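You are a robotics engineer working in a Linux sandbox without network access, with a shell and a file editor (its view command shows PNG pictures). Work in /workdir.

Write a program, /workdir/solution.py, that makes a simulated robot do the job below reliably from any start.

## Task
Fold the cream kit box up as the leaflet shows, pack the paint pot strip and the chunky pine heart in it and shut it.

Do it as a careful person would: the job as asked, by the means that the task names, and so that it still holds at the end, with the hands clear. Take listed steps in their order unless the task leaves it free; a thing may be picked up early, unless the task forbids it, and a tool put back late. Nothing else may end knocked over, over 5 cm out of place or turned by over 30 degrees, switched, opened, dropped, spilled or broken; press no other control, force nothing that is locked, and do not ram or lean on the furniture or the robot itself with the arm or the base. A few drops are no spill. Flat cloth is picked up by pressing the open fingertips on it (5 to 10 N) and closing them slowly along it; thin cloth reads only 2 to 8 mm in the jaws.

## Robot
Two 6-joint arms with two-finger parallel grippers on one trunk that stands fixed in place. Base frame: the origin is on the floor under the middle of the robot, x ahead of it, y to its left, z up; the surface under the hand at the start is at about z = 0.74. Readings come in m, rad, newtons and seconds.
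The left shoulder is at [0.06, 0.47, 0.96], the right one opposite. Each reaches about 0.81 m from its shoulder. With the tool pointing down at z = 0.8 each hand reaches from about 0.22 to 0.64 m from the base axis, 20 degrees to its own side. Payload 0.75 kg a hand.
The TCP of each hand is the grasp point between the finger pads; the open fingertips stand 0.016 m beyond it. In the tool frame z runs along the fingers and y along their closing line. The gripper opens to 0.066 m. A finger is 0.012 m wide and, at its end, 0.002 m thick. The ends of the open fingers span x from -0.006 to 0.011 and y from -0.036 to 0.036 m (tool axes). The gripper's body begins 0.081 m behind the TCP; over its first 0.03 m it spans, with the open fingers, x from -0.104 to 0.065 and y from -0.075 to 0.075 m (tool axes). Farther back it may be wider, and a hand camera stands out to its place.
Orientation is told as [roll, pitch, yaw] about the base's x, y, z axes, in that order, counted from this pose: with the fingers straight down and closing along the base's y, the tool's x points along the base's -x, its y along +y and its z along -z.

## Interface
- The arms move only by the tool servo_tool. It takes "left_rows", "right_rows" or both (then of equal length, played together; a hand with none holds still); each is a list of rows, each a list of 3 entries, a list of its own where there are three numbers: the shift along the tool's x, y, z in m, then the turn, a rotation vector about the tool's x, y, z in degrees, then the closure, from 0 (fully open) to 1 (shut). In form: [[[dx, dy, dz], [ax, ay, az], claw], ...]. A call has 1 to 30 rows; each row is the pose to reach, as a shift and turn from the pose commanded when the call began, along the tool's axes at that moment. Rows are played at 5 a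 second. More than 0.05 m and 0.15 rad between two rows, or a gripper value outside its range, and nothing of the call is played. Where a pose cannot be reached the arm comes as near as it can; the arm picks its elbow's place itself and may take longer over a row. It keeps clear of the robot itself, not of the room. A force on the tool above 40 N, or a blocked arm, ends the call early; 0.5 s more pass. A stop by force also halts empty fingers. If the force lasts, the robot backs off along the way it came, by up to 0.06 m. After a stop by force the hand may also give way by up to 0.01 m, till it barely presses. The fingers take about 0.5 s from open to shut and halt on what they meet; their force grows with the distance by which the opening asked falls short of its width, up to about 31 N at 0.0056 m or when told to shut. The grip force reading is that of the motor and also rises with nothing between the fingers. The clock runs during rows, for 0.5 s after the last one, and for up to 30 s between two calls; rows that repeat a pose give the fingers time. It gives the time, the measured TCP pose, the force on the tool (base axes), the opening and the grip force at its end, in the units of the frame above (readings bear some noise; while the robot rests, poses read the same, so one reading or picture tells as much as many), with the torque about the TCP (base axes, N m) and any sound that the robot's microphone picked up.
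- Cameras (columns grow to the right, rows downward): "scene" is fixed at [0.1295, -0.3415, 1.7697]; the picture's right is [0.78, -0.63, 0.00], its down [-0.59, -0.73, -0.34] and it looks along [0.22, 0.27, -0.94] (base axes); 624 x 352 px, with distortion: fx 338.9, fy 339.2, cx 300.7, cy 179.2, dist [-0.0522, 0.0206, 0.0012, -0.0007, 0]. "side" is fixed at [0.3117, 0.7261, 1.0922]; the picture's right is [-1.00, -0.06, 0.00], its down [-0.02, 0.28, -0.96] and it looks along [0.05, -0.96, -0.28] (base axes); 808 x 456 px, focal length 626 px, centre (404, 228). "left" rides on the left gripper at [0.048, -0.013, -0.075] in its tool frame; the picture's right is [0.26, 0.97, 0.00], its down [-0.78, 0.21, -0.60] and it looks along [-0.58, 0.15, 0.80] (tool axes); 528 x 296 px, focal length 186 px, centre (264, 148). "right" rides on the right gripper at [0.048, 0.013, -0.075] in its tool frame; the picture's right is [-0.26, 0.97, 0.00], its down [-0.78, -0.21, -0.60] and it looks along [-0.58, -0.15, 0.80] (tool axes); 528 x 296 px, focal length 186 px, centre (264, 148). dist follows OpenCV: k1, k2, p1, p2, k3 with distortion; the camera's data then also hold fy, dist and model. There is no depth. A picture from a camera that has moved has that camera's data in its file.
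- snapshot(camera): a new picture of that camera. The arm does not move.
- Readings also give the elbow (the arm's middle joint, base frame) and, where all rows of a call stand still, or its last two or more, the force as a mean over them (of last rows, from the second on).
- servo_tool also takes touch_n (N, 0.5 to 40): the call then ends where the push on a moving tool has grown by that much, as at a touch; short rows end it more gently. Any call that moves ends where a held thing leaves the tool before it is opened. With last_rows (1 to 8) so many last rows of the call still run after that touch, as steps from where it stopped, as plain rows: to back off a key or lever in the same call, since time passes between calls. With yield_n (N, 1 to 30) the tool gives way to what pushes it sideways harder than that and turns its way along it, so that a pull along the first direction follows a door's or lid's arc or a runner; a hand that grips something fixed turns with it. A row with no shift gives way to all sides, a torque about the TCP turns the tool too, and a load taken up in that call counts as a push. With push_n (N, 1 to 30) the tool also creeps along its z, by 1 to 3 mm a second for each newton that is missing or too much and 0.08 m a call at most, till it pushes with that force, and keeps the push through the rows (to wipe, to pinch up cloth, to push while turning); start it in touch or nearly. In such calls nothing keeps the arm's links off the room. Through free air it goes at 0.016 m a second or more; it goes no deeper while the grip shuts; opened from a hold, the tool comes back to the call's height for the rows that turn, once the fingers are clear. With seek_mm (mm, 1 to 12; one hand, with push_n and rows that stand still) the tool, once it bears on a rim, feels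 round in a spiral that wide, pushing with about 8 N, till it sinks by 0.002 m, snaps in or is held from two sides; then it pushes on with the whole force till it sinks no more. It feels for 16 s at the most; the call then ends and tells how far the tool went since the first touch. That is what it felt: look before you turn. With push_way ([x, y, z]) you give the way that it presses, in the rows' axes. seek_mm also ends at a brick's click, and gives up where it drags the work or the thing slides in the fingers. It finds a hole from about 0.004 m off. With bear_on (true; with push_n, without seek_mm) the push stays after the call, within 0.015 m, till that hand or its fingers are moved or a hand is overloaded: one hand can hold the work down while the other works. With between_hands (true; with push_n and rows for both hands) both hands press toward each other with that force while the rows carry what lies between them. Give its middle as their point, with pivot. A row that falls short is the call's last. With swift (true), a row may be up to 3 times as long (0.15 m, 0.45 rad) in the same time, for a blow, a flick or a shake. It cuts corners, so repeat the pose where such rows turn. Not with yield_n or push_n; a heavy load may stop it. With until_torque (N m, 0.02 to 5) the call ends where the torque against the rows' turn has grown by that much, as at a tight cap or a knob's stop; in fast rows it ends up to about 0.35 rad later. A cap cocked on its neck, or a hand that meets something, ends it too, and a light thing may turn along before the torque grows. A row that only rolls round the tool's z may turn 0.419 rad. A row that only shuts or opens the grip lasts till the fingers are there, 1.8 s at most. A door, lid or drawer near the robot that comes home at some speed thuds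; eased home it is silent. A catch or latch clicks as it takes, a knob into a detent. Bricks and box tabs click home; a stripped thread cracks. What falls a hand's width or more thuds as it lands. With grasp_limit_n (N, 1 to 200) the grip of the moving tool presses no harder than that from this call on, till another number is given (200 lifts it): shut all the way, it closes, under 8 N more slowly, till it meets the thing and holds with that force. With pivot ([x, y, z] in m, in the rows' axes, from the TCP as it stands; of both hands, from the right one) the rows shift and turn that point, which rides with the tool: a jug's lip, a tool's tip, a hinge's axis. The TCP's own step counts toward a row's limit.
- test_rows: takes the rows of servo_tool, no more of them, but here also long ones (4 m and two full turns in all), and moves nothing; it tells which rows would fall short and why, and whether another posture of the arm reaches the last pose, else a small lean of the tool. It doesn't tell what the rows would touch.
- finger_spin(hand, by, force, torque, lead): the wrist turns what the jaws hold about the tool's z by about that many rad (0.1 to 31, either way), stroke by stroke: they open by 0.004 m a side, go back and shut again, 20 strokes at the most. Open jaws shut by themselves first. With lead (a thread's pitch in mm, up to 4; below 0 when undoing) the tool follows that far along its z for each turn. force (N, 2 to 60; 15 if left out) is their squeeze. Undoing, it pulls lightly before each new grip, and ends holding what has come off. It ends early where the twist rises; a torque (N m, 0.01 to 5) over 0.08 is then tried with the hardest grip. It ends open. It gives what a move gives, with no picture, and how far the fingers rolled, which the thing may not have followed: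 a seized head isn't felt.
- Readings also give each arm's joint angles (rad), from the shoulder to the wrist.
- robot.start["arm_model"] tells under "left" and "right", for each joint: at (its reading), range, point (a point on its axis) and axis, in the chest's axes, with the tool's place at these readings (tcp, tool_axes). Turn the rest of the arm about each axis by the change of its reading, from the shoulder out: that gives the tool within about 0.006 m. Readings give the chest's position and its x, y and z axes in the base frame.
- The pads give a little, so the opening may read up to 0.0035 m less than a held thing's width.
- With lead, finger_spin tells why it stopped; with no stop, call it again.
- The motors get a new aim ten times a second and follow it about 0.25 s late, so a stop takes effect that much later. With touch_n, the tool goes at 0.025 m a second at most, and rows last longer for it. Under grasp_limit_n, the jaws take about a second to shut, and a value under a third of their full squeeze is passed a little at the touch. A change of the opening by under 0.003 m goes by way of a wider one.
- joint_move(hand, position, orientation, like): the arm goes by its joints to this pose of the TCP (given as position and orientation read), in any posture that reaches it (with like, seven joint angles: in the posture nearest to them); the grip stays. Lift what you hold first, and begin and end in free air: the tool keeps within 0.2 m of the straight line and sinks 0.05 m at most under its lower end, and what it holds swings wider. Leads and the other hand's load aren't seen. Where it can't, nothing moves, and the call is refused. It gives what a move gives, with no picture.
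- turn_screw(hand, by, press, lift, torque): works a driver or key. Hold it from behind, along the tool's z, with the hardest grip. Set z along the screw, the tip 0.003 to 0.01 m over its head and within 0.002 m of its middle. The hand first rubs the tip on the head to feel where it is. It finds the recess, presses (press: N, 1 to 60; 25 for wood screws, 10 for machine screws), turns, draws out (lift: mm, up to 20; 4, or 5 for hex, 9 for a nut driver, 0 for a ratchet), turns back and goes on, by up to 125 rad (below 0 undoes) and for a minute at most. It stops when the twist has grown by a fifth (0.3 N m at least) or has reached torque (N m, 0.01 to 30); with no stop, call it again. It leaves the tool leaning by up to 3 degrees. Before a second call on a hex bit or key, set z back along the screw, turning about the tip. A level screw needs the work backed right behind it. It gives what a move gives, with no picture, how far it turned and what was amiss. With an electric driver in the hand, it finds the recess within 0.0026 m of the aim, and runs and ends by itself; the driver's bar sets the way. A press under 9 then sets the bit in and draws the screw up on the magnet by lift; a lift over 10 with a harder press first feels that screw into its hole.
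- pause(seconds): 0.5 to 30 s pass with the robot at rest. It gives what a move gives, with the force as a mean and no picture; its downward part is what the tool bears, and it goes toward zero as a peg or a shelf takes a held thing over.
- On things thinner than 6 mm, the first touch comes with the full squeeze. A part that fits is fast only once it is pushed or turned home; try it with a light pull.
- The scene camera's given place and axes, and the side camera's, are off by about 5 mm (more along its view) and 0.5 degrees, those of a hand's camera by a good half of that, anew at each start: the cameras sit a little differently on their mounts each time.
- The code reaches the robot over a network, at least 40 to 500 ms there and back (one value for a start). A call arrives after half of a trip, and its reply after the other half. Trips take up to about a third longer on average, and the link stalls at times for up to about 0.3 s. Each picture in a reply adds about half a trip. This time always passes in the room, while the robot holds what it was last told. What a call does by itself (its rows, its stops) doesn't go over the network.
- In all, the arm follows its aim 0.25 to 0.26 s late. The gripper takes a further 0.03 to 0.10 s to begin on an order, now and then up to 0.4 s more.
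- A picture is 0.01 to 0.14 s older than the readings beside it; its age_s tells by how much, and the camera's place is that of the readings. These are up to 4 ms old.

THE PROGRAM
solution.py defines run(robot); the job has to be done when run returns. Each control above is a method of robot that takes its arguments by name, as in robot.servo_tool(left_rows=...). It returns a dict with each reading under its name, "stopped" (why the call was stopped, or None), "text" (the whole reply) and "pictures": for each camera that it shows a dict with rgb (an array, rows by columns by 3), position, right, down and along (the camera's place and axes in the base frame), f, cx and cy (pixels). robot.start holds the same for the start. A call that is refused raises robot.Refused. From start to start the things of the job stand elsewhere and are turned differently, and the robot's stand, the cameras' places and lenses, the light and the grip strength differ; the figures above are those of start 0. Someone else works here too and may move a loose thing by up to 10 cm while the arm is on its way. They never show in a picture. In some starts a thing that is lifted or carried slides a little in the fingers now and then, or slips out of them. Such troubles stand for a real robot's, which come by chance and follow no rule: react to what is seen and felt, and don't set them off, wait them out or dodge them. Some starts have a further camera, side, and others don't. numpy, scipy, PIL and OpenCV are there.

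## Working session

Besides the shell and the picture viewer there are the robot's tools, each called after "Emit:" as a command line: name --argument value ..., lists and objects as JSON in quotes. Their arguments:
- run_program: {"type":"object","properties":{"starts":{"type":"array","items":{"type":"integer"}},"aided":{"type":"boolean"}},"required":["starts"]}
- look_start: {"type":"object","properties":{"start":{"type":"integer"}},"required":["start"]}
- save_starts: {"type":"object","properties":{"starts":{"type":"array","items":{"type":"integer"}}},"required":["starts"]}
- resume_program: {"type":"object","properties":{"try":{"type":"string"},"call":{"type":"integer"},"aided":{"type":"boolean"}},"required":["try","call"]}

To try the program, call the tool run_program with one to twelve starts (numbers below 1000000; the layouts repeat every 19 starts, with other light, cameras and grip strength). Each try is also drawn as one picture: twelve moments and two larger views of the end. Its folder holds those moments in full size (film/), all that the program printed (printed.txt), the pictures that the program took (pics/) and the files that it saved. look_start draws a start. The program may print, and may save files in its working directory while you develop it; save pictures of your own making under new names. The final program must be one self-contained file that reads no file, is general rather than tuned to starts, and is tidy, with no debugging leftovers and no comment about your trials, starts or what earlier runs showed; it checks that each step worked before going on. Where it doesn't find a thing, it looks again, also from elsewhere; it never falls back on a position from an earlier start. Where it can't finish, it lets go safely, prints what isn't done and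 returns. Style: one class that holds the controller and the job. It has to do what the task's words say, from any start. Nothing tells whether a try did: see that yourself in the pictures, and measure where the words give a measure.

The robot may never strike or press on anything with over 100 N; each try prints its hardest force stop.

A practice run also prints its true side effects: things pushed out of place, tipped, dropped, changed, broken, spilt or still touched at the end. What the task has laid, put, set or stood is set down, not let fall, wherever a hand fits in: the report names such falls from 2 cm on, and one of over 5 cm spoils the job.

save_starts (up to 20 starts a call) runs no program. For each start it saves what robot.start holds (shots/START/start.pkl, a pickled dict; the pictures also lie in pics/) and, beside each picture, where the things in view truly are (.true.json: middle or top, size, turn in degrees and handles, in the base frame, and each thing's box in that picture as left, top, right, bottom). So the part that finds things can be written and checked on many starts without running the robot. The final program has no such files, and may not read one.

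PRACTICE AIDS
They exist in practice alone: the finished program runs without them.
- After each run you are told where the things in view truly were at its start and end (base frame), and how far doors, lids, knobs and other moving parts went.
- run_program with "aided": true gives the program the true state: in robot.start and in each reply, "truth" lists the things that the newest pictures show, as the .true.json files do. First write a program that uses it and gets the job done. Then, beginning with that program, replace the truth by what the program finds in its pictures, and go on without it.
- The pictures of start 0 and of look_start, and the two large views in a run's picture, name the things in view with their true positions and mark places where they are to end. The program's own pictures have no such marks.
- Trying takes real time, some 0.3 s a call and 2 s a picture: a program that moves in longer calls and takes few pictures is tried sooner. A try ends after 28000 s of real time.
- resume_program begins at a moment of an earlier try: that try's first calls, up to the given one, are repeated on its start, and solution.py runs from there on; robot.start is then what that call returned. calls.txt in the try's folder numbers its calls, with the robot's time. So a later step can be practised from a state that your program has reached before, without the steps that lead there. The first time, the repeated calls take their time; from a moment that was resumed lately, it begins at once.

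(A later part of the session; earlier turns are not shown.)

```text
truly, at the end (base frame, m): cream kit box middle [0.346, -0.018, 0.741], turned 177.0 degrees; paint pot strip middle [0.338, -0.048, 0.754], turned -2.0 degrees; cream kit box inside top [0.345, -0.02, 0.742], turned 177.0 degrees; chunky pine heart middle [0.334, 0.007, 0.752], turned -138.0 degrees; cream kit box back wall middle [0.342, -0.1, 0.768], turned to 87.8 degrees (shut 90.0, open 0.0); cream kit box right back ear middle [0.294, -0.094, 0.768], turned to 89.5 degrees (shut 90.0, open 0.0); cream kit box left back ear middle [0.389, -0.098, 0.768], turned to 89.5 degrees (shut 90.0, open 0.0); cream kit box wall top middle [0.349, 0.06, 0.794], turned to 92.5 degrees (shut 90.0, open 0.0); cream kit box right front ear middle [0.302, 0.062, 0.768], turned to 89.6 degrees (shut 90.0, open 0.0); cream kit box front wall middle [0.35, 0.063, 0.768], turned to 89.5 degrees (shut 90.0, open 0.0); cream kit box inner wall middle [0.349, 0.056, 0.768], turned to 86.7 degrees (shut 90.0, open 0.0); cream kit box lid flap middle [0.349, 0.052, 0.767], turned to 85.7 degrees (shut 90.0, open 0.0); cream kit box left front ear middle [0.396, 0.057, 0.768], turned to 89.6 degrees (shut 90.0, open 0.0); cream kit box lid middle [0.345, -0.024, 0.791], turned to 94.1 degrees (shut 90.0, open 0.0); blue sock middle [0.649, 0.39, 0.744], its own corners (two of the hem, then the upper outer ends) [[0.508, 0.428, 0.745], [0.641, 0.325, 0.745], [0.801, 0.397, 0.746], [0.774, 0.448, 0.747]], the middle of its top edge [0.621, 0.395, 0.741], 100% lying open; cream kit box right lid wing middle [0.274, -0.018, 0.771], turned to 90.9 degrees (shut 90.0, open 0.0)
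truly, parts that move: cream kit box inner wall turns from 90 (shut) to 0 (open) degrees: -0 at the start, -0.1 to 153.5 on the way, 86.7 at the end; cream kit box wall top turns from 90 (shut) to 0 (open) degrees: -0 at the start, -0.6 to 95.2 on the way, 92.5 at the end; cream kit box front wall turns from 90 (shut) to 0 (open) degrees: -0 at the start, -0.2 to 90.6 on the way, 89.5 at the end; cream kit box right side turns from 90 (shut) to 0 (open) degrees: -0 at the start, -0 to 151 on the way, 89.6 at the end; cream kit box left front ear turns from 90 (shut) to 0 (open) degrees: -0 at the start, -27.6 to 160.2 on the way, 89.6 at the end; cream kit box right back ear turns from 90 (shut) to 0 (open) degrees: 0 at the start, -39.7 to 161.5 on the way, 89.5 at the end; cream kit box right front ear turns from 90 (shut) to 0 (open) degrees: -0 at the start, -39.8 to 162.7 on the way, 89.6 at the end; cream kit box back wall turns from 90 (shut) to 0 (open) degrees: -0 at the start, -3.5 to 87.8 on the way, 87.8 at the end

start 103: the program ran to its end; ended at 1250 s after 633 calls; force stops 0; side effects: none; picture: runs/094_start103/film.png
truly, at the start (base frame, m): cream kit box middle [0.416, -0.164, 0.741], turned 164.0 degrees; paint pot strip middle [0.528, 0.185, 0.752], turned 98.0 degrees; cream kit box inside top [0.416, -0.166, 0.742], turned 164.0 degrees; chunky pine heart middle [0.292, 0.105, 0.75], turned 92.0 degrees; cream kit box inner wall middle [0.461, -0.006, 0.741], turned to -0.0 degrees (shut 90.0, open 0.0); cream kit box right front ear middle [0.346, -0.034, 0.741], turned to -0.0 degrees (shut 90.0, open 0.0); cream kit box wall top middle [0.453, -0.033, 0.741], turned to -0.0 degrees (shut 90.0, open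 0.0); cream kit box front wall middle [0.445, -0.061, 0.741], turned to -0.0 degrees (shut 90.0, open 0.0); cream kit box right side middle [0.317, -0.136, 0.741], turned to -0.0 degrees (shut 90.0, open 0.0); cream kit box right back ear middle [0.289, -0.239, 0.741], turned to 0.0 degrees (shut 90.0, open 0.0); cream kit box back wall middle [0.387, -0.267, 0.741], turned to -0.0 degrees (shut 90.0, open 0.0); cream kit box left front ear middle [0.543, -0.089, 0.741], turned to -0.0 degrees (shut 90.0, open 0.0); blue sock middle [0.599, 0.345, 0.744], its own corners (two of the hem, then the upper outer ends) [[0.458, 0.382, 0.745], [0.591, 0.279, 0.745], [0.751, 0.352, 0.746], [0.724, 0.402, 0.747]], the middle of its top edge [0.571, 0.35, 0.741], 100% lying open; cream kit box right lid wing middle [0.269, -0.344, 0.741], turned to 0.0 degrees (shut 90.0, open 0.0); cream kit box left side middle [0.515, -0.192, 0.741], turned to -0.0 degrees (shut 90.0, open 0.0); cream kit box lid middle [0.359, -0.366, 0.741], turned to 0.0 degrees (shut 90.0, open 0.0)
truly, at the end (base frame, m): cream kit box middle [0.35, -0.028, 0.741], turned 178.0 degrees; paint pot strip middle [0.343, -0.057, 0.754], turned -2.0 degrees; cream kit box inside top [0.35, -0.029, 0.742], turned 178.0 degrees; chunky pine heart middle [0.342, -0.005, 0.752], turned -136.0 degrees; cream kit box back wall middle [0.347, -0.109, 0.768], turned to 87.8 degrees (shut 90.0, open 0.0); cream kit box right back ear middle [0.3, -0.104, 0.767], turned to 89.5 degrees (shut 90.0, open 0.0); cream kit box left back ear middle [0.394, -0.107, 0.767], turned to 89.5 degrees (shut 90.0, open 0.0); blue sock middle [0.599, 0.44, 0.744], its own corners (two of the hem, then the upper outer ends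) [[0.458, 0.477, 0.745], [0.591, 0.374, 0.745], [0.751, 0.447, 0.746], [0.724, 0.497, 0.747]], the middle of its top edge [0.571, 0.445, 0.741], 100% lying open; blue sock middle [0.599, 0.345, 0.744], its own corners (two of the hem, then the upper outer ends) [[0.458, 0.382, 0.745], [0.591, 0.279, 0.745], [0.751, 0.352, 0.746], [0.724, 0.402, 0.747]], the middle of its top edge [0.571, 0.35, 0.741], 100% lying open; cream kit box wall top middle [0.353, 0.05, 0.794], turned to 93.4 degrees (shut 90.0, open 0.0); cream kit box right front ear middle [0.306, 0.052, 0.767], turned to 89.6 degrees (shut 90.0, open 0.0); cream kit box front wall middle [0.353, 0.053, 0.768], turned to 89.5 degrees (shut 90.0, open 0.0); cream kit box inner wall middle [0.353, 0.047, 0.767], turned to 85.8 degrees (shut 90.0, open 0.0); cream kit box lid middle [0.35, -0.034, 0.791], turned to 93.9 degrees (shut 90.0, open 0.0); cream kit box lid flap middle [0.353, 0.043, 0.767], turned to 85.9 degrees (shut 90.0, open 0.0); cream kit box left front ear middle [0.399, 0.048, 0.767], turned to 89.6 degrees (shut 90.0, open 0.0)
truly, parts that move: cream kit box inner wall turns from 90 (shut) to 0 (open) degrees: -0 at the start, -0.1 to 136 on the way, 85.8 at the end; cream kit box right front ear turns from 90 (shut) to 0 (open) degrees: -0 at the start, -43.3 to 162.1 on the way, 89.6 at the end; cream kit box wall top turns from 90 (shut) to 0 (open) degrees: -0 at the start, -3.4 to 96.7 on the way, 93.4 at the end; cream kit box front wall turns from 90 (shut) to 0 (open) degrees: -0 at the start, -0.3 to 90.6 on the way, 89.5 at the end; cream kit box right side turns from 90 (shut) to 0 (open) degrees: -0 at the start, -0 to 151.8 on the way, 90.5 at the end; cream kit box right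 back ear turns from 90 (shut) to 0 (open) degrees: 0 at the start, -43.3 to 163.1 on the way, 89.5 at the end; cream kit box back wall turns from 90 (shut) to 0 (open) degrees: -0 at the start, -3 to 87.8 on the way, 87.8 at the end; cream kit box left front ear turns from 90 (shut) to 0 (open) degrees: -0 at the start, -43.8 to 160.2 on the way, 89.6 at the end

start 104: the program ran to its end; ended at 1239 s after 648 calls; force stops 0; side effects: none; picture: runs/094_start104/film.png
truly, at the start (base frame, m): cream kit box middle [0.316, -0.032, 0.741], turned 169.0 degrees; paint pot strip middle [0.411, 0.261, 0.752], turned -72.0 degrees; cream kit box inside top [0.316, -0.034, 0.742], turned 169.0 degrees; chunky pine heart middle [0.313, 0.252, 0.75], turned 165.0 degrees; cream kit box inner wall middle [0.347, 0.13, 0.741], turned to 0.0 degrees (shut 90.0, open 0.0); cream kit box wall top middle [0.341, 0.102, 0.741], turned to -0.0 degrees (shut 90.0, open 0.0); cream kit box front wall middle [0.336, 0.073, 0.741], turned to -0.0 degrees (shut 90.0, open 0.0); cream kit box right front ear middle [0.235, 0.092, 0.741], turned to -0.0 degrees (shut 90.0, open 0.0); cream kit box left front ear middle [0.437, 0.054, 0.741], turned to -0.0 degrees (shut 90.0, open 0.0); cream kit box back wall middle [0.296, -0.137, 0.741], turned to -0.0 degrees (shut 90.0, open 0.0); cream kit box right side middle [0.215, -0.013, 0.741], turned to -0.0 degrees (shut 90.0, open 0.0); cream kit box right back ear middle [0.196, -0.118, 0.741], turned to 0.0 degrees (shut 90.0, open 0.0); blue sock middle [0.549, 0.345, 0.744], its own corners (two of the hem, then the upper outer ends) [[0.408, 0.382, 0.745], [0.541, 0.279, 0.745], [0.701, 0.352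, 0.746], [0.674, 0.402, 0.747]], the middle of its top edge [0.521, 0.35, 0.741], 100% lying open; cream kit box left side middle [0.417, -0.051, 0.741], turned to -0.0 degrees (shut 90.0, open 0.0); cream kit box left back ear middle [0.397, -0.156, 0.741], turned to 0.0 degrees (shut 90.0, open 0.0); cream kit box lid middle [0.277, -0.238, 0.741], turned to 0.0 degrees (shut 90.0, open 0.0)
truly, at the end (base frame, m): cream kit box middle [0.354, -0.018, 0.741], turned 176.0 degrees; paint pot strip middle [0.346, -0.048, 0.754], turned -3.0 degrees; cream kit box inside top [0.353, -0.02, 0.742], turned 176.0 degrees; chunky pine heart middle [0.346, 0.002, 0.752], turned -138.0 degrees; blue sock middle [0.549, 0.44, 0.744], its own corners (two of the hem, then the upper outer ends) [[0.408, 0.477, 0.745], [0.541, 0.374, 0.745], [0.701, 0.447, 0.746], [0.674, 0.497, 0.747]], the middle of its top edge [0.521, 0.445, 0.741], 100% lying open; blue sock middle [0.549, 0.345, 0.744], its own corners (two of the hem, then the upper outer ends) [[0.408, 0.382, 0.745], [0.541, 0.279, 0.745], [0.701, 0.352, 0.746], [0.674, 0.402, 0.747]], the middle of its top edge [0.521, 0.35, 0.741], 100% lying open; cream kit box back wall middle [0.348, -0.1, 0.768], turned to 87.7 degrees (shut 90.0, open 0.0); cream kit box right back ear middle [0.301, -0.093, 0.767], turned to 89.5 degrees (shut 90.0, open 0.0); cream kit box left back ear middle [0.396, -0.099, 0.768], turned to 89.5 degrees (shut 90.0, open 0.0); tea towel middle [0.557, -0.6, 0.761], its own corners [[0.67, -0.511, 0.754], [0.667, -0.597, 0.75], [0.461, -0.693, 0.741], [0.588, -0.559, 0.786]], 21% lying open; cream kit box wall top middle [0.358, 0.059, 0.794], turned to 93.1 degrees (shut 90.0, open 0.0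); cream kit box right front ear middle [0.312, 0.062, 0.767], turned to 89.6 degrees (shut 90.0, open 0.0); cream kit box front wall middle [0.359, 0.062, 0.768], turned to 89.5 degrees (shut 90.0, open 0.0); kit box leaflet middle [0.659, -0.244, 0.873], turned -84.0 degrees; cream kit box inner wall middle [0.358, 0.056, 0.768], turned to 86.2 degrees (shut 90.0, open 0.0); cream kit box lid flap middle [0.358, 0.052, 0.769], turned to 86.3 degrees (shut 90.0, open 0.0)
truly, parts that move: cream kit box inner wall turns from 90 (shut) to 0 (open) degrees: 0 at the start, -0.1 to 136.1 on the way, 86.2 at the end; cream kit box wall top turns from 90 (shut) to 0 (open) degrees: -0 at the start, -0.2 to 95.7 on the way, 93.1 at the end; cream kit box front wall turns from 90 (shut) to 0 (open) degrees: -0 at the start, -0.2 to 90.5 on the way, 89.5 at the end; cream kit box right front ear turns from 90 (shut) to 0 (open) degrees: -0 at the start, -37.9 to 162.4 on the way, 89.6 at the end; cream kit box left front ear turns from 90 (shut) to 0 (open) degrees: -0 at the start, -24.8 to 160.2 on the way, 89.6 at the end; cream kit box back wall turns from 90 (shut) to 0 (open) degrees: -0 at the start, -6 to 88.1 on the way, 87.7 at the end; cream kit box right side turns from 90 (shut) to 0 (open) degrees: -0 at the start, -0 to 150.4 on the way, 89.9 at the end; cream kit box right back ear turns from 90 (shut) to 0 (open) degrees: 0 at the start, -37.8 to 162.6 on the way, 89.5 at the end

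start 105: the program ran to its end; ended at 1091 s after 578 calls; force stops 0; side effects: none; picture: runs/094_start105/film.png
truly, at the start (base frame, m): cream kit box middle [0.382, -0.011, 0.741], turned -172.0 degrees; paint pot strip middle [0.355, 0.302, 0.752], turned -99.0 degrees; cream kit box inside top [0.382, -0.012, 0.742], turned -172.0 degrees; chunky pine heart middle [0.459, 0.251, 0.75], turned 147.0 degrees; cream kit box right side middle [0.28, -0.025, 0.741], turned to -0.0 degrees (shut 90.0, open 0.0); cream kit box back wall middle [0.396, -0.117, 0.741], turned to -0.0 degrees (shut 90.0, open 0.0); cream kit box right back ear middle [0.295, -0.13, 0.741], turned to 0.0 degrees (shut 90.0, open 0.0); cream kit box left side middle [0.484, 0.003, 0.741], turned to -0.0 degrees (shut 90.0, open 0.0); cream kit box front wall middle [0.367, 0.095, 0.741], turned to -0.0 degrees (shut 90.0, open 0.0); cream kit box right front ear middle [0.266, 0.081, 0.741], turned to -0.0 degrees (shut 90.0, open 0.0); cream kit box left back ear middle [0.498, -0.102, 0.741], turned to 0.0 degrees (shut 90.0, open 0.0); cream kit box lid middle [0.41, -0.218, 0.741], turned to 0.0 degrees (shut 90.0, open 0.0); cream kit box wall top middle [0.363, 0.124, 0.741], turned to -0.0 degrees (shut 90.0, open 0.0); cream kit box right lid wing middle [0.319, -0.235, 0.741], turned to 0.0 degrees (shut 90.0, open 0.0); cream kit box left front ear middle [0.469, 0.109, 0.741], turned to -0.0 degrees (shut 90.0, open 0.0); cream kit box inner wall middle [0.359, 0.152, 0.741], turned to -0.0 degrees (shut 90.0, open 0.0)
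truly, at the end (base frame, m): cream kit box middle [0.345, -0.016, 0.741], turned 177.0 degrees; paint pot strip middle [0.339, -0.047, 0.754], turned 177.0 degrees; cream kit box inside top [0.345, -0.017, 0.742], turned 177.0 degrees; chunky pine heart middle [0.353, 0.013, 0.752], turned 44.0 degrees; blue sock middle [0.549, 0.44, 0.744], its own corners (two of the hem, then the upper outer ends) [[0.408, 0.477, 0.745], [0.541, 0.374, 0.745], [0.701, 0.447, 0.746], [0.674, 0.497, 0.747]], the middle of its top edge [0.521, 0.445, 0.741], 100% lying open; blue sock middle [0.549, 0.345, 0.744], its own corners (two of the hem, then the upper outer ends) [[0.408, 0.382, 0.745], [0.541, 0.279, 0.745], [0.701, 0.352, 0.746], [0.674, 0.402, 0.747]], the middle of its top edge [0.521, 0.35, 0.741], 100% lying open; cream kit box back wall middle [0.34, -0.097, 0.768], turned to 87.7 degrees (shut 90.0, open 0.0); cream kit box right back ear middle [0.292, -0.091, 0.768], turned to 89.5 degrees (shut 90.0, open 0.0); cream kit box left back ear middle [0.388, -0.097, 0.768], turned to 89.5 degrees (shut 90.0, open 0.0); cream kit box wall top middle [0.349, 0.062, 0.794], turned to 92.8 degrees (shut 90.0, open 0.0); tea towel middle [0.557, -0.6, 0.761], its own corners [[0.67, -0.511, 0.754], [0.667, -0.597, 0.75], [0.461, -0.693, 0.741], [0.588, -0.559, 0.786]], 21% lying open; cream kit box right front ear middle [0.302, 0.065, 0.768], turned to 89.6 degrees (shut 90.0, open 0.0); cream kit box front wall middle [0.349, 0.065, 0.768], turned to 89.5 degrees (shut 90.0, open 0.0); cream kit box inner wall middle [0.349, 0.059, 0.768], turned to 86.4 degrees (shut 90.0, open 0.0); cream kit box lid flap middle [0.349, 0.055, 0.77], turned to 86.8 degrees (shut 90.0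, open 0.0); cream kit box left front ear middle [0.396, 0.059, 0.768], turned to 89.6 degrees (shut 90.0, open 0.0)
truly, parts that move: cream kit box right side turns from 90 (shut) to 0 (open) degrees: -0 at the start, -0 to 151.8 on the way, 89.6 at the end; cream kit box back wall turns from 90 (shut) to 0 (open) degrees: -0 at the start, -6.5 to 87.7 on the way, 87.7 at the end; cream kit box right back ear turns from 90 (shut) to 0 (open) degrees: 0 at the start, -42.4 to 161.3 on the way, 89.5 at the end; cream kit box left side turns from 90 (shut) to 0 (open) degrees: -0 at the start, -0 to 148.8 on the way, 89.6 at the end; cream kit box front wall turns from 90 (shut) to 0 (open) degrees: -0 at the start, -0.2 to 90.5 on the way, 89.5 at the end; cream kit box right front ear turns from 90 (shut) to 0 (open) degrees: -0 at the start, -42.5 to 162.2 on the way, 89.6 at the end; cream kit box left back ear turns from 90 (shut) to 0 (open) degrees: 0 at the start, -24.4 to 164.6 on the way, 89.5 at the end; cream kit box lid turns from 90 (shut) to 0 (open) degrees: 0 at the start, -0.7 to 104.5 on the way, 93 at the end

start 106: the program ran to its end; ended at 1404 s after 631 calls; force stops 0; side effects: none; picture: runs/094_start106/film.png
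truly, at the start (base frame, m): cream kit box middle [0.401, -0.31, 0.741], turned -149.0 degrees; paint pot strip middle [0.445, 0.194, 0.752], turned 11.0 degrees; cream kit box inside top [0.402, -0.311, 0.742], turned -149.0 degrees; chunky pine heart middle [0.421, 0.01, 0.75], turned -87.0 degrees; cream kit box inner wall middle [0.316, -0.168, 0.741], turned to -0.0 degrees (shut 90.0, open 0.0); cream kit box left front ear middle [0.434, -0.165, 0.741], turned to -0.0 degrees (shut 90.0, open 0.0); cream kit box wall top middle [0.331, -0.193, 0.741], turned to -0.0 degrees (shut 90.0, open 0.0); cream kit box right back ear middle [0.368, -0.454, 0.741], turned to 0.0 degrees (shut 90.0, open 0.0); cream kit box back wall middle [0.456, -0.402, 0.741], turned to -0.0 degrees (shut 90.0, open 0.0); cream kit box right side middle [0.313, -0.362, 0.741], turned to -0.0 degrees (shut 90.0, open 0.0); cream kit box front wall middle [0.346, -0.218, 0.741], turned to -0.0 degrees (shut 90.0, open 0.0); cream kit box right lid wing middle [0.431, -0.54, 0.741], turned to 0.0 degrees (shut 90.0, open 0.0); cream kit box lid middle [0.508, -0.49, 0.741], turned to 0.0 degrees (shut 90.0, open 0.0); cream kit box left back ear middle [0.543, -0.349, 0.741], turned to 0.0 degrees (shut 90.0, open 0.0); cream kit box left side middle [0.489, -0.257, 0.741], turned to -0.0 degrees (shut 90.0, open 0.0); cream kit box right front ear middle [0.258, -0.271, 0.741], turned to -0.0 degrees (shut 90.0, open 0.0)
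truly, at the end (base frame, m): cream kit box middle [0.353, -0.026, 0.741], turned 179.0 degrees; paint pot strip middle [0.35, -0.055, 0.754], turned -1.0 degrees; cream kit box inside top [0.353, -0.028, 0.742], turned 179.0 degrees; chunky pine heart middle [0.359, 0.003, 0.752], turned 44.0 degrees; cream kit box right back ear middle [0.304, -0.103, 0.767], turned to 89.5 degrees (shut 90.0, open 0.0); cream kit box back wall middle [0.351, -0.108, 0.768], turned to 87.7 degrees (shut 90.0, open 0.0); cream kit box left back ear middle [0.399, -0.105, 0.768], turned to 89.5 degrees (shut 90.0, open 0.0); cream kit box wall top middle [0.355, 0.052, 0.794], turned to 92.3 degrees (shut 90.0, open 0.0); cream kit box front wall middle [0.355, 0.054, 0.768], turned to 89.5 degrees (shut 90.0, open 0.0); cream kit box inner wall middle [0.355, 0.048, 0.768], turned to 87.0 degrees (shut 90.0, open 0.0); cream kit box lid flap middle [0.355, 0.044, 0.769], turned to 86.5 degrees (shut 90.0, open 0.0); cream kit box lid middle [0.353, -0.033, 0.792], turned to 93.3 degrees (shut 90.0, open 0.0); cream kit box left front ear middle [0.402, 0.05, 0.768], turned to 89.6 degrees (shut 90.0, open 0.0); cream kit box right lid wing middle [0.281, -0.028, 0.772], turned to 89.5 degrees (shut 90.0, open 0.0); cream kit box right side middle [0.277, -0.025, 0.768], turned to 90.5 degrees (shut 90.0, open 0.0); blue sock middle [0.649, 0.29, 0.744], its own corners (two of the hem, then the upper outer ends) [[0.508, 0.327, 0.745], [0.641, 0.224, 0.745], [0.801, 0.297, 0.746], [0.774, 0.347, 0.747]], the middle of its top edge [0.621, 0.295, 0.741], 100% lying open
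truly, parts that move: cream kit box inner wall turns from 90 (shut) to 0 (open) degrees: -0 at the start, -0.1 to 143.4 on the way, 87 at the end; cream kit box left front ear turns from 90 (shut) to 0 (open) degrees: -0 at the start, -30.5 to 160.4 on the way, 89.6 at the end; cream kit box wall top turns from 90 (shut) to 0 (open) degrees: -0 at the start, -0.8 to 95.2 on the way, 92.3 at the end; cream kit box right back ear turns from 90 (shut) to 0 (open) degrees: 0 at the start, -41.9 to 161.4 on the way, 89.5 at the end; cream kit box back wall turns from 90 (shut) to 0 (open) degrees: -0 at the start, -3.2 to 87.7 on the way, 87.7 at the end; cream kit box right side turns from 90 (shut) to 0 (open) degrees: -0 at the start, -0 to 151.4 on the way, 90.5 at the end; cream kit box front wall turns from 90 (shut) to 0 (open) degrees: -0 at the start, -0.2 to 90.5 on the way, 89.5 at the end; cream kit box right lid wing turns from 90 (shut) to 0 (open) degrees: 0 at the start, 0 to 154.4 on the way, 89.5 at the end

start 107: the program ran to its end; ended at 1332 s after 675 calls; force stops 0; side effects: none; picture: runs/094_start107/film.png
truly, at the start (base frame, m): cream kit box middle [0.353, -0.227, 0.741], turned 156.0 degrees; paint pot strip middle [0.442, 0.055, 0.752], turned -139.0 degrees; cream kit box inside top [0.352, -0.228, 0.742], turned 156.0 degrees; chunky pine heart middle [0.336, 0.029, 0.75], turned -120.0 degrees; cream kit box back wall middle [0.309, -0.324, 0.741], turned to -0.0 degrees (shut 90.0, open 0.0); cream kit box left side middle [0.446, -0.269, 0.741], turned to -0.0 degrees (shut 90.0, open 0.0); cream kit box left back ear middle [0.402, -0.366, 0.741], turned to 0.0 degrees (shut 90.0, open 0.0);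 cream kit box right side middle [0.259, -0.185, 0.741], turned to -0.0 degrees (shut 90.0, open 0.0); cream kit box front wall middle [0.397, -0.129, 0.741], turned to -0.0 degrees (shut 90.0, open 0.0); cream kit box right back ear middle [0.216, -0.282, 0.741], turned to 0.0 degrees (shut 90.0, open 0.0); cream kit box left front ear middle [0.49, -0.172, 0.741], turned to -0.0 degrees (shut 90.0, open 0.0); cream kit box right front ear middle [0.304, -0.087, 0.741], turned to -0.0 degrees (shut 90.0, open 0.0); cream kit box inner wall middle [0.421, -0.077, 0.741], turned to -0.0 degrees (shut 90.0, open 0.0); cream kit box lid middle [0.267, -0.418, 0.741], turned to 0.0 degrees (shut 90.0, open 0.0); cream kit box wall top middle [0.409, -0.103, 0.741], turned to -0.0 degrees (shut 90.0, open 0.0); kit box leaflet middle [0.626, -0.232, 0.873], turned -102.0 degrees
truly, at the end (base frame, m): cream kit box middle [0.354, -0.021, 0.741], turned -180.0 degrees; paint pot strip middle [0.346, -0.049, 0.754], turned 1.0 degrees; cream kit box inside top [0.354, -0.022, 0.742], turned -180.0 degrees; chunky pine heart middle [0.344, 0.012, 0.752], turned -46.0 degrees; cream kit box right back ear middle [0.307, -0.099, 0.767], turned to 89.5 degrees (shut 90.0, open 0.0); cream kit box back wall middle [0.354, -0.103, 0.768], turned to 87.7 degrees (shut 90.0, open 0.0); blue sock middle [0.549, 0.29, 0.744], its own corners (two of the hem, then the upper outer ends) [[0.408, 0.327, 0.745], [0.541, 0.224, 0.745], [0.701, 0.297, 0.746], [0.674, 0.347, 0.747]], the middle of its top edge [0.521, 0.295, 0.741], 100% lying open; cream kit box left back ear middle [0.402, -0.099, 0.768], turned to 89.5 degrees (shut 90.0, open 0.0); kit box leaflet middle [0.626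, -0.232, 0.873], turned -102.0 degrees; cream kit box wall top middle [0.354, 0.057, 0.794], turned to 92.5 degrees (shut 90.0, open 0.0); cream kit box right front ear middle [0.307, 0.057, 0.767], turned to 89.6 degrees (shut 90.0, open 0.0); cream kit box front wall middle [0.354, 0.06, 0.768], turned to 89.5 degrees (shut 90.0, open 0.0); blue sock middle [0.549, 0.195, 0.743], its own corners (two of the hem, then the upper outer ends) [[0.408, 0.232, 0.745], [0.541, 0.129, 0.745], [0.701, 0.202, 0.745], [0.674, 0.252, 0.747]], the middle of its top edge [0.521, 0.2, 0.741], 100% lying open; cream kit box inner wall middle [0.354, 0.054, 0.768], turned to 86.7 degrees (shut 90.0, open 0.0); cream kit box lid flap middle [0.354, 0.05, 0.77], turned to 86.7 degrees (shut 90.0, open 0.0); cream kit box lid middle [0.354, -0.027, 0.793], turned to 93.1 degrees (shut 90.0, open 0.0)
truly, parts that move: cream kit box back wall turns from 90 (shut) to 0 (open) degrees: -0 at the start, -3.7 to 87.7 on the way, 87.7 at the end; cream kit box left side turns from 90 (shut) to 0 (open) degrees: -0 at the start, -0 to 148.7 on the way, 89.6 at the end; cream kit box left back ear turns from 90 (shut) to 0 (open) degrees: 0 at the start, -29.3 to 163.8 on the way, 89.5 at the end; cream kit box right side turns from 90 (shut) to 0 (open) degrees: -0 at the start, -0 to 151.3 on the way, 90.2 at the end; cream kit box front wall turns from 90 (shut) to 0 (open) degrees: -0 at the start, -0.2 to 90.5 on the way, 89.5 at the end; cream kit box right back ear turns from 90 (shut) to 0 (open) degrees: 0 at the start, -41.5 to 162.3 on the way, 89.5 at the end; cream kit box left front ear turns from 90 (shut) to 0 (open) degrees: -0 at the start, -29.3 to 160.2 on the way, 89.6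 at the end; cream kit box right front ear turns from 90 (shut) to 0 (open) degrees: -0 at the start, -41.5 to 160.7 on the way, 89.6 at the end

start 108: the program ran to its end; ended at 238 s after 150 calls; force stops 0; side effects: none; picture: runs/094_start108/film.png
truly, at the start (base frame, m): cream kit box middle [0.297, -0.171, 0.741], turned -164.0 degrees; paint pot strip middle [0.331, 0.137, 0.752], turned -127.0 degrees; cream kit box inside top [0.297, -0.172, 0.742], turned -164.0 degrees; chunky pine heart middle [0.49, 0.011, 0.75], turned -56.0 degrees; cream kit box left front ear middle [0.367, -0.04, 0.741], turned to -0.0 degrees (shut 90.0, open 0.0); cream kit box inner wall middle [0.253, -0.012, 0.741], turned to -0.0 degrees (shut 90.0, open 0.0); cream kit box wall top middle [0.261, -0.039, 0.741], turned to -0.0 degrees (shut 90.0, open 0.0); cream kit box front wall middle [0.268, -0.068, 0.741], turned to -0.0 degrees (shut 90.0, open 0.0); cream kit box left side middle [0.396, -0.143, 0.741], turned to -0.0 degrees (shut 90.0, open 0.0); cream kit box left back ear middle [0.424, -0.246, 0.741], turned to 0.0 degrees (shut 90.0, open 0.0); cream kit box back wall middle [0.326, -0.274, 0.741], turned to -0.0 degrees (shut 90.0, open 0.0); kit box leaflet middle [0.584, -0.302, 0.873], turned -88.0 degrees; cream kit box right side middle [0.198, -0.198, 0.741], turned to -0.0 degrees (shut 90.0, open 0.0); cream kit box right back ear middle [0.227, -0.301, 0.741], turned to 0.0 degrees (shut 90.0, open 0.0); cream kit box lid middle [0.353, -0.372, 0.741], turned to 0.0 degrees (shut 90.0, open 0.0); cream kit box left lid wing middle [0.443, -0.351, 0.741], turned to 0.0 degrees (shut 90.0, open 0.0)
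truly, at the end (base frame, m): cream kit box middle [0.297, -0.171, 0.741], turned -164.0 degrees; paint pot strip middle [0.331, 0.137, 0.752], turned -127.0 degrees; cream kit box inside top [0.297, -0.172, 0.742], turned -164.0 degrees; chunky pine heart middle [0.49, 0.011, 0.75], turned -56.0 degrees; cream kit box right lid wing middle [0.265, -0.401, 0.741], turned to 0.0 degrees (shut 90.0, open 0.0); cream kit box lid middle [0.353, -0.372, 0.741], turned to 0.0 degrees (shut 90.0, open 0.0); cream kit box lid flap middle [0.379, -0.467, 0.741], turned to 0.0 degrees (shut 90.0, open 0.0); cream kit box right back ear middle [0.227, -0.301, 0.741], turned to 0.0 degrees (shut 90.0, open 0.0); cream kit box back wall middle [0.326, -0.274, 0.741], turned to -0.0 degrees (shut 90.0, open 0.0); cream kit box left lid wing middle [0.443, -0.351, 0.741], turned to 0.0 degrees (shut 90.0, open 0.0); cream kit box left back ear middle [0.424, -0.246, 0.741], turned to 0.0 degrees (shut 90.0, open 0.0); cream kit box right side middle [0.198, -0.198, 0.741], turned to -0.0 degrees (shut 90.0, open 0.0); kit box leaflet middle [0.584, -0.302, 0.873], turned -88.0 degrees; blue sock middle [0.549, 0.34, 0.744], its own corners (two of the hem, then the upper outer ends) [[0.408, 0.378, 0.745], [0.541, 0.275, 0.745], [0.701, 0.347, 0.746], [0.674, 0.398, 0.747]], the middle of its top edge [0.521, 0.345, 0.741], 100% lying open; cream kit box left side middle [0.396, -0.143, 0.741], turned to -0.0 degrees (shut 90.0, open 0.0); blue sock middle [0.549, 0.245, 0.744], its own corners (two of the hem, then the upper outer ends) [[0.408, 0.283, 0.745], [0.541, 0.18, 0.745], [0.701, 0.252, 0.746], [0.674, 0.303, 0.747]], the middle of its top edge [0.521, 0.25, 0.741], 100%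 lying open
truly, parts that move: cream kit box left front ear turns from 90 (shut) to 0 (open) degrees: -0 at the start, -0 to -0 on the way, -0 at the end; cream kit box inner wall turns from 90 (shut) to 0 (open) degrees: -0 at the start, -0 to -0 on the way, -0 at the end; cream kit box wall top turns from 90 (shut) to 0 (open) degrees: -0 at the start, -0 to -0 on the way, -0 at the end; cream kit box front wall turns from 90 (shut) to 0 (open) degrees: -0 at the start, -0 to -0 on the way, -0 at the end; cream kit box left side turns from 90 (shut) to 0 (open) degrees: -0 at the start, -0 to -0 on the way, -0 at the end; cream kit box left back ear turns from 90 (shut) to 0 (open) degrees: 0 at the start, 0 to 0 on the way, 0 at the end; cream kit box back wall turns from 90 (shut) to 0 (open) degrees: -0 at the start, -0 to -0 on the way, -0 at the end; cream kit box right side turns from 90 (shut) to 0 (open) degrees: -0 at the start, -0 to -0 on the way, -0 at the end
Not done, because the pine heart is nowhere to be seen: clearing the work place; laying the box out; folding the sides up; folding the ears in; rolling the front wall over; folding the lid, its wings and its flap; packing the strip and the heart; shutting the lid

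start 109: the program ran to its end; ended at 1237 s after 606 calls; force stops 0; side effects: none; picture: runs/094_start109/film.png
truly, at the start (base frame, m): cream kit box middle [0.372, -0.208, 0.741], turned 177.0 degrees; paint pot strip middle [0.385, 0.052, 0.752], turned 177.0 degrees; cream kit box inside top [0.372, -0.209, 0.742], turned 177.0 degrees; chunky pine heart middle [0.31, 0.168, 0.75], turned 14.0 degrees; cream kit box inner wall middle [0.38, -0.043, 0.741], turned to -0.0 degrees (shut 90.0, open 0.0); cream kit box wall top middle [0.379, -0.072, 0.741], turned to -0.0 degrees (shut 90.0, open 0.0); cream kit box right side middle [0.27, -0.203, 0.741], turned to -0.0 degrees (shut 90.0, open 0.0); cream kit box right front ear middle [0.275, -0.096, 0.741], turned to -0.0 degrees (shut 90.0, open 0.0); cream kit box front wall middle [0.378, -0.101, 0.741], turned to -0.0 degrees (shut 90.0, open 0.0); cream kit box right back ear middle [0.265, -0.309, 0.741], turned to 0.0 degrees (shut 90.0, open 0.0); cream kit box back wall middle [0.367, -0.315, 0.741], turned to -0.0 degrees (shut 90.0, open 0.0); cream kit box left front ear middle [0.48, -0.106, 0.741], turned to -0.0 degrees (shut 90.0, open 0.0); cream kit box left side middle [0.475, -0.213, 0.741], turned to -0.0 degrees (shut 90.0, open 0.0); cream kit box left back ear middle [0.469, -0.319, 0.741], turned to 0.0 degrees (shut 90.0, open 0.0); blue sock middle [0.549, 0.295, 0.744], its own corners (two of the hem, then the upper outer ends) [[0.408, 0.332, 0.745], [0.541, 0.229, 0.745], [0.701, 0.302, 0.746], [0.674, 0.352, 0.747]], the middle of its top edge [0.521, 0.3, 0.741], 100% lying open; cream kit box right lid wing middle [0.269, -0.416, 0.741], turned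 to 0.0 degrees (shut 90.0, open 0.0)
truly, at the end (base frame, m): cream kit box middle [0.345, -0.014, 0.741], turned 179.0 degrees; paint pot strip middle [0.343, -0.044, 0.754], turned 178.0 degrees; cream kit box inside top [0.345, -0.016, 0.742], turned 179.0 degrees; chunky pine heart middle [0.349, 0.018, 0.752], turned 45.0 degrees; blue sock middle [0.549, 0.39, 0.744], its own corners (two of the hem, then the upper outer ends) [[0.408, 0.427, 0.745], [0.541, 0.324, 0.745], [0.701, 0.397, 0.746], [0.674, 0.447, 0.747]], the middle of its top edge [0.521, 0.395, 0.741], 100% lying open; cream kit box back wall middle [0.344, -0.096, 0.768], turned to 87.7 degrees (shut 90.0, open 0.0); cream kit box right back ear middle [0.296, -0.092, 0.767], turned to 89.5 degrees (shut 90.0, open 0.0); blue sock middle [0.549, 0.295, 0.744], its own corners (two of the hem, then the upper outer ends) [[0.408, 0.332, 0.745], [0.541, 0.229, 0.745], [0.701, 0.302, 0.746], [0.674, 0.352, 0.747]], the middle of its top edge [0.521, 0.3, 0.741], 100% lying open; cream kit box left back ear middle [0.392, -0.093, 0.768], turned to 89.5 degrees (shut 90.0, open 0.0); cream kit box wall top middle [0.346, 0.064, 0.794], turned to 92.5 degrees (shut 90.0, open 0.0); cream kit box right front ear middle [0.299, 0.064, 0.767], turned to 89.6 degrees (shut 90.0, open 0.0); cream kit box front wall middle [0.346, 0.066, 0.768], turned to 89.5 degrees (shut 90.0, open 0.0); cream kit box inner wall middle [0.346, 0.06, 0.768], turned to 86.8 degrees (shut 90.0, open 0.0); cream kit box lid flap middle [0.346, 0.056, 0.768], turned to 86.2 degrees (shut 90.0, open 0.0); cream kit box left front ear middle [0.393, 0.063, 0.768], turned to 89.6 degrees (shut 90.0, open 0.0); cream kit box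 lid middle [0.345, -0.021, 0.792], turned to 93.7 degrees (shut 90.0, open 0.0)
truly, parts that move: cream kit box inner wall turns from 90 (shut) to 0 (open) degrees: -0 at the start, -0 to 147.5 on the way, 86.8 at the end; cream kit box wall top turns from 90 (shut) to 0 (open) degrees: -0 at the start, -0.8 to 95.1 on the way, 92.5 at the end; cream kit box right side turns from 90 (shut) to 0 (open) degrees: -0 at the start, -0 to 150.8 on the way, 89.9 at the end; cream kit box right front ear turns from 90 (shut) to 0 (open) degrees: -0 at the start, -39.1 to 161.9 on the way, 89.6 at the end; cream kit box front wall turns from 90 (shut) to 0 (open) degrees: -0 at the start, -0.2 to 90.5 on the way, 89.5 at the end; cream kit box right back ear turns from 90 (shut) to 0 (open) degrees: 0 at the start, -39.1 to 162.9 on the way, 89.5 at the end; cream kit box back wall turns from 90 (shut) to 0 (open) degrees: -0 at the start, -5.3 to 87.7 on the way, 87.7 at the end; cream kit box left front ear turns from 90 (shut) to 0 (open) degrees: -0 at the start, -27.7 to 160.5 on the way, 89.6 at the end

start 110: the program ran to its end; ended at 1292 s after 611 calls; force stops 1, the hardest at 42 N; side effects: none; picture: runs/094_start110/film.png
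truly, at the start (base frame, m): cream kit box middle [0.281, -0.241, 0.741], turned -171.0 degrees; paint pot strip middle [0.313, 0.148, 0.752], turned 0.0 degrees; cream kit box inside top [0.282, -0.242, 0.742], turned -171.0 degrees; chunky pine heart middle [0.329, 0.07, 0.75], turned -41.0 degrees; cream kit box left back ear middle [0.399, -0.33, 0.741], turned to 0.0 degrees (shut 90.0, open 0.0); cream kit box left side middle [0.383, -0.225, 0.741], turned to -0.0 degrees (shut 90.0, open 0.0); cream kit box back wall middle [0.298, -0.347, 0.741], turned to -0.0 degrees (shut 90.0, open 0.0); cream kit box left lid wing middle [0.406, -0.437, 0.741], turned to 0.0 degrees (shut 90.0, open 0.0); kit box leaflet middle [0.62, -0.227, 0.873], turned -89.0 degrees; cream kit box lid middle [0.314, -0.448, 0.741], turned to 0.0 degrees (shut 90.0, open 0.0); cream kit box left front ear middle [0.366, -0.119, 0.741], turned to -0.0 degrees (shut 90.0, open 0.0); cream kit box right back ear middle [0.197, -0.362, 0.741], turned to 0.0 degrees (shut 90.0, open 0.0); cream kit box inner wall middle [0.256, -0.078, 0.741], turned to -0.0 degrees (shut 90.0, open 0.0); cream kit box front wall middle [0.265, -0.135, 0.741], turned to -0.0 degrees (shut 90.0, open 0.0); cream kit box right side middle [0.18, -0.257, 0.741], turned to -0.0 degrees (shut 90.0, open 0.0); cream kit box right lid wing middle [0.223, -0.466, 0.741], turned to 0.0 degrees (shut 90.0, open 0.0)
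truly, at the end (base frame, m): cream kit box middle [0.345, -0.028, 0.741], turned 179.0 degrees; paint pot strip middle [0.34, -0.058, 0.754], turned 179.0 degrees; cream kit box inside top [0.345, -0.03, 0.742], turned 179.0 degrees; chunky pine heart middle [0.351, -0.003, 0.752], turned 43.0 degrees; blue sock middle [0.549, 0.34, 0.744], its own corners (two of the hem, then the upper outer ends) [[0.408, 0.377, 0.745], [0.541, 0.274, 0.745], [0.701, 0.347, 0.746], [0.674, 0.397, 0.747]], the middle of its top edge [0.521, 0.345, 0.741], 100% lying open; cream kit box back wall middle [0.344, -0.11, 0.768], turned to 87.7 degrees (shut 90.0, open 0.0); blue sock middle [0.549, 0.245, 0.744], its own corners (two of the hem, then the upper outer ends) [[0.408, 0.282, 0.745], [0.541, 0.179, 0.745], [0.701, 0.252, 0.746], [0.674, 0.302, 0.747]], the middle of its top edge [0.521, 0.25, 0.741], 100% lying open; cream kit box left back ear middle [0.391, -0.107, 0.768], turned to 89.5 degrees (shut 90.0, open 0.0); cream kit box wall top middle [0.347, 0.05, 0.794], turned to 93.0 degrees (shut 90.0, open 0.0); kit box leaflet middle [0.62, -0.227, 0.873], turned -89.0 degrees; cream kit box front wall middle [0.347, 0.052, 0.768], turned to 89.5 degrees (shut 90.0, open 0.0); cream kit box inner wall middle [0.347, 0.046, 0.768], turned to 86.2 degrees (shut 90.0, open 0.0); cream kit box lid flap middle [0.347, 0.042, 0.77], turned to 86.8 degrees (shut 90.0, open 0.0); cream kit box left front ear middle [0.394, 0.048, 0.768], turned to 89.6 degrees (shut 90.0, open 0.0); cream kit box lid middle [0.345, -0.035, 0.793], turned to 93.0 degrees (shut 90.0, open 0.0); cream kit box right lid wing middle [0.274, -0.03, 0.772], turned to 91.2 degrees (shut 90.0, open 0.0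)
truly, parts that move: cream kit box left back ear turns from 90 (shut) to 0 (open) degrees: 0 at the start, -24.8 to 163.3 on the way, 89.5 at the end; cream kit box left side turns from 90 (shut) to 0 (open) degrees: -0 at the start, -0 to 148.9 on the way, 89.6 at the end; cream kit box back wall turns from 90 (shut) to 0 (open) degrees: -0 at the start, -4.3 to 88.9 on the way, 87.7 at the end; cream kit box left lid wing turns from 90 (shut) to 0 (open) degrees: 0 at the start, 0 to 155.8 on the way, 88.8 at the end; cream kit box lid turns from 90 (shut) to 0 (open) degrees: 0 at the start, -0.5 to 105 on the way, 93 at the end; cream kit box left front ear turns from 90 (shut) to 0 (open) degrees: -0 at the start, -24.5 to 160.4 on the way, 89.6 at the end; cream kit box right back ear turns from 90 (shut) to 0 (open) degrees: 0 at the start, -46.5 to 162.8 on the way, 89.5 at the end; cream kit box inner wall turns from 90 (shut) to 0 (open) degrees: -0 at the start, -0.1 to 146.3 on the way, 86.2 at the end

start 111: the program ran to its end; ended at 1128 s after 577 calls; force stops 0; side effects: none; picture: runs/094_start111/film.png
truly, at the start (base frame, m): cream kit box middle [0.297, -0.129, 0.741], turned 171.0 degrees; paint pot strip middle [0.574, 0.194, 0.752], turned 130.0 degrees; cream kit box inside top [0.297, -0.131, 0.742], turned 171.0 degrees; chunky pine heart middle [0.32, 0.178, 0.75], turned -36.0 degrees; cream kit box right side middle [0.196, -0.114, 0.741], turned to -0.0 degrees (shut 90.0, open 0.0); cream kit box front wall middle [0.314, -0.024, 0.741], turned to -0.0 degrees (shut 90.0, open 0.0); cream kit box right front ear middle [0.213, -0.008, 0.741], turned to -0.0 degrees (shut 90.0, open 0.0);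 cream kit box wall top middle [0.318, 0.005, 0.741], turned to -0.0 degrees (shut 90.0, open 0.0); cream kit box back wall middle [0.281, -0.235, 0.741], turned to -0.0 degrees (shut 90.0, open 0.0); cream kit box left side middle [0.399, -0.145, 0.741], turned to -0.0 degrees (shut 90.0, open 0.0); cream kit box inner wall middle [0.323, 0.033, 0.741], turned to -0.0 degrees (shut 90.0, open 0.0); cream kit box right back ear middle [0.18, -0.219, 0.741], turned to 0.0 degrees (shut 90.0, open 0.0); cream kit box left front ear middle [0.415, -0.039, 0.741], turned to -0.0 degrees (shut 90.0, open 0.0); cream kit box left back ear middle [0.382, -0.25, 0.741], turned to 0.0 degrees (shut 90.0, open 0.0); cream kit box lid middle [0.265, -0.336, 0.741], turned to 0.0 degrees (shut 90.0, open 0.0); cream kit box right lid wing middle [0.173, -0.326, 0.741], turned to 0.0 degrees (shut 90.0, open 0.0)
truly, at the end (base frame, m): cream kit box middle [0.347, -0.02, 0.741], turned 178.0 degrees; cream kit box inside top [0.347, -0.021, 0.742], turned 178.0 degrees; chunky pine heart middle [0.341, 0.013, 0.752], turned -50.0 degrees; blue sock middle [0.549, 0.395, 0.744], its own corners (two of the hem, then the upper outer ends) [[0.408, 0.432, 0.745], [0.541, 0.329, 0.745], [0.701, 0.402, 0.746], [0.674, 0.452, 0.747]], the middle of its top edge [0.521, 0.4, 0.741], 100% lying open; blue sock middle [0.549, 0.49, 0.744], its own corners (two of the hem, then the upper outer ends) [[0.408, 0.527, 0.745], [0.541, 0.424, 0.745], [0.701, 0.497, 0.746], [0.674, 0.547, 0.747]], the middle of its top edge [0.521, 0.495, 0.741], 100% lying open; tea towel middle [0.557, -0.55, 0.761], its own corners [[0.67, -0.461, 0.754], [0.667, -0.547, 0.75], [0.461, -0.643, 0.741],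 [0.588, -0.509, 0.786]], 21% lying open; cream kit box back wall middle [0.345, -0.101, 0.768], turned to 87.7 degrees (shut 90.0, open 0.0); cream kit box left back ear middle [0.393, -0.099, 0.768], turned to 89.5 degrees (shut 90.0, open 0.0); cream kit box wall top middle [0.35, 0.058, 0.794], turned to 92.6 degrees (shut 90.0, open 0.0); cream kit box front wall middle [0.35, 0.061, 0.768], turned to 89.5 degrees (shut 90.0, open 0.0); cream kit box inner wall middle [0.35, 0.055, 0.768], turned to 86.6 degrees (shut 90.0, open 0.0); cream kit box lid flap middle [0.35, 0.051, 0.768], turned to 86.2 degrees (shut 90.0, open 0.0); cream kit box left front ear middle [0.397, 0.057, 0.768], turned to 89.6 degrees (shut 90.0, open 0.0); cream kit box lid middle [0.347, -0.026, 0.792], turned to 93.6 degrees (shut 90.0, open 0.0); cream kit box right side middle [0.271, -0.017, 0.768], turned to 89.6 degrees (shut 90.0, open 0.0)
truly, parts that move: cream kit box right side turns from 90 (shut) to 0 (open) degrees: -0 at the start, -0 to 152.1 on the way, 89.6 at the end; cream kit box front wall turns from 90 (shut) to 0 (open) degrees: -0 at the start, -0.3 to 90.5 on the way, 89.5 at the end; cream kit box right front ear turns from 90 (shut) to 0 (open) degrees: -0 at the start, -44.6 to 162.9 on the way, 89.6 at the end; cream kit box wall top turns from 90 (shut) to 0 (open) degrees: -0 at the start, -0.4 to 94.9 on the way, 92.6 at the end; cream kit box back wall turns from 90 (shut) to 0 (open) degrees: -0 at the start, -6.6 to 87.7 on the way, 87.7 at the end; cream kit box left side turns from 90 (shut) to 0 (open) degrees: -0 at the start, -0 to 148.5 on the way, 89.5 at the end; cream kit box inner wall turns from 90 (shut) to 0 (open) degrees: -0 at the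 start, -0.2 to 141.6 on the way, 86.6 at the end; cream kit box right back ear turns from 90 (shut) to 0 (open) degrees: 0 at the start, -44.5 to 161.9 on the way, 89.5 at the end
```

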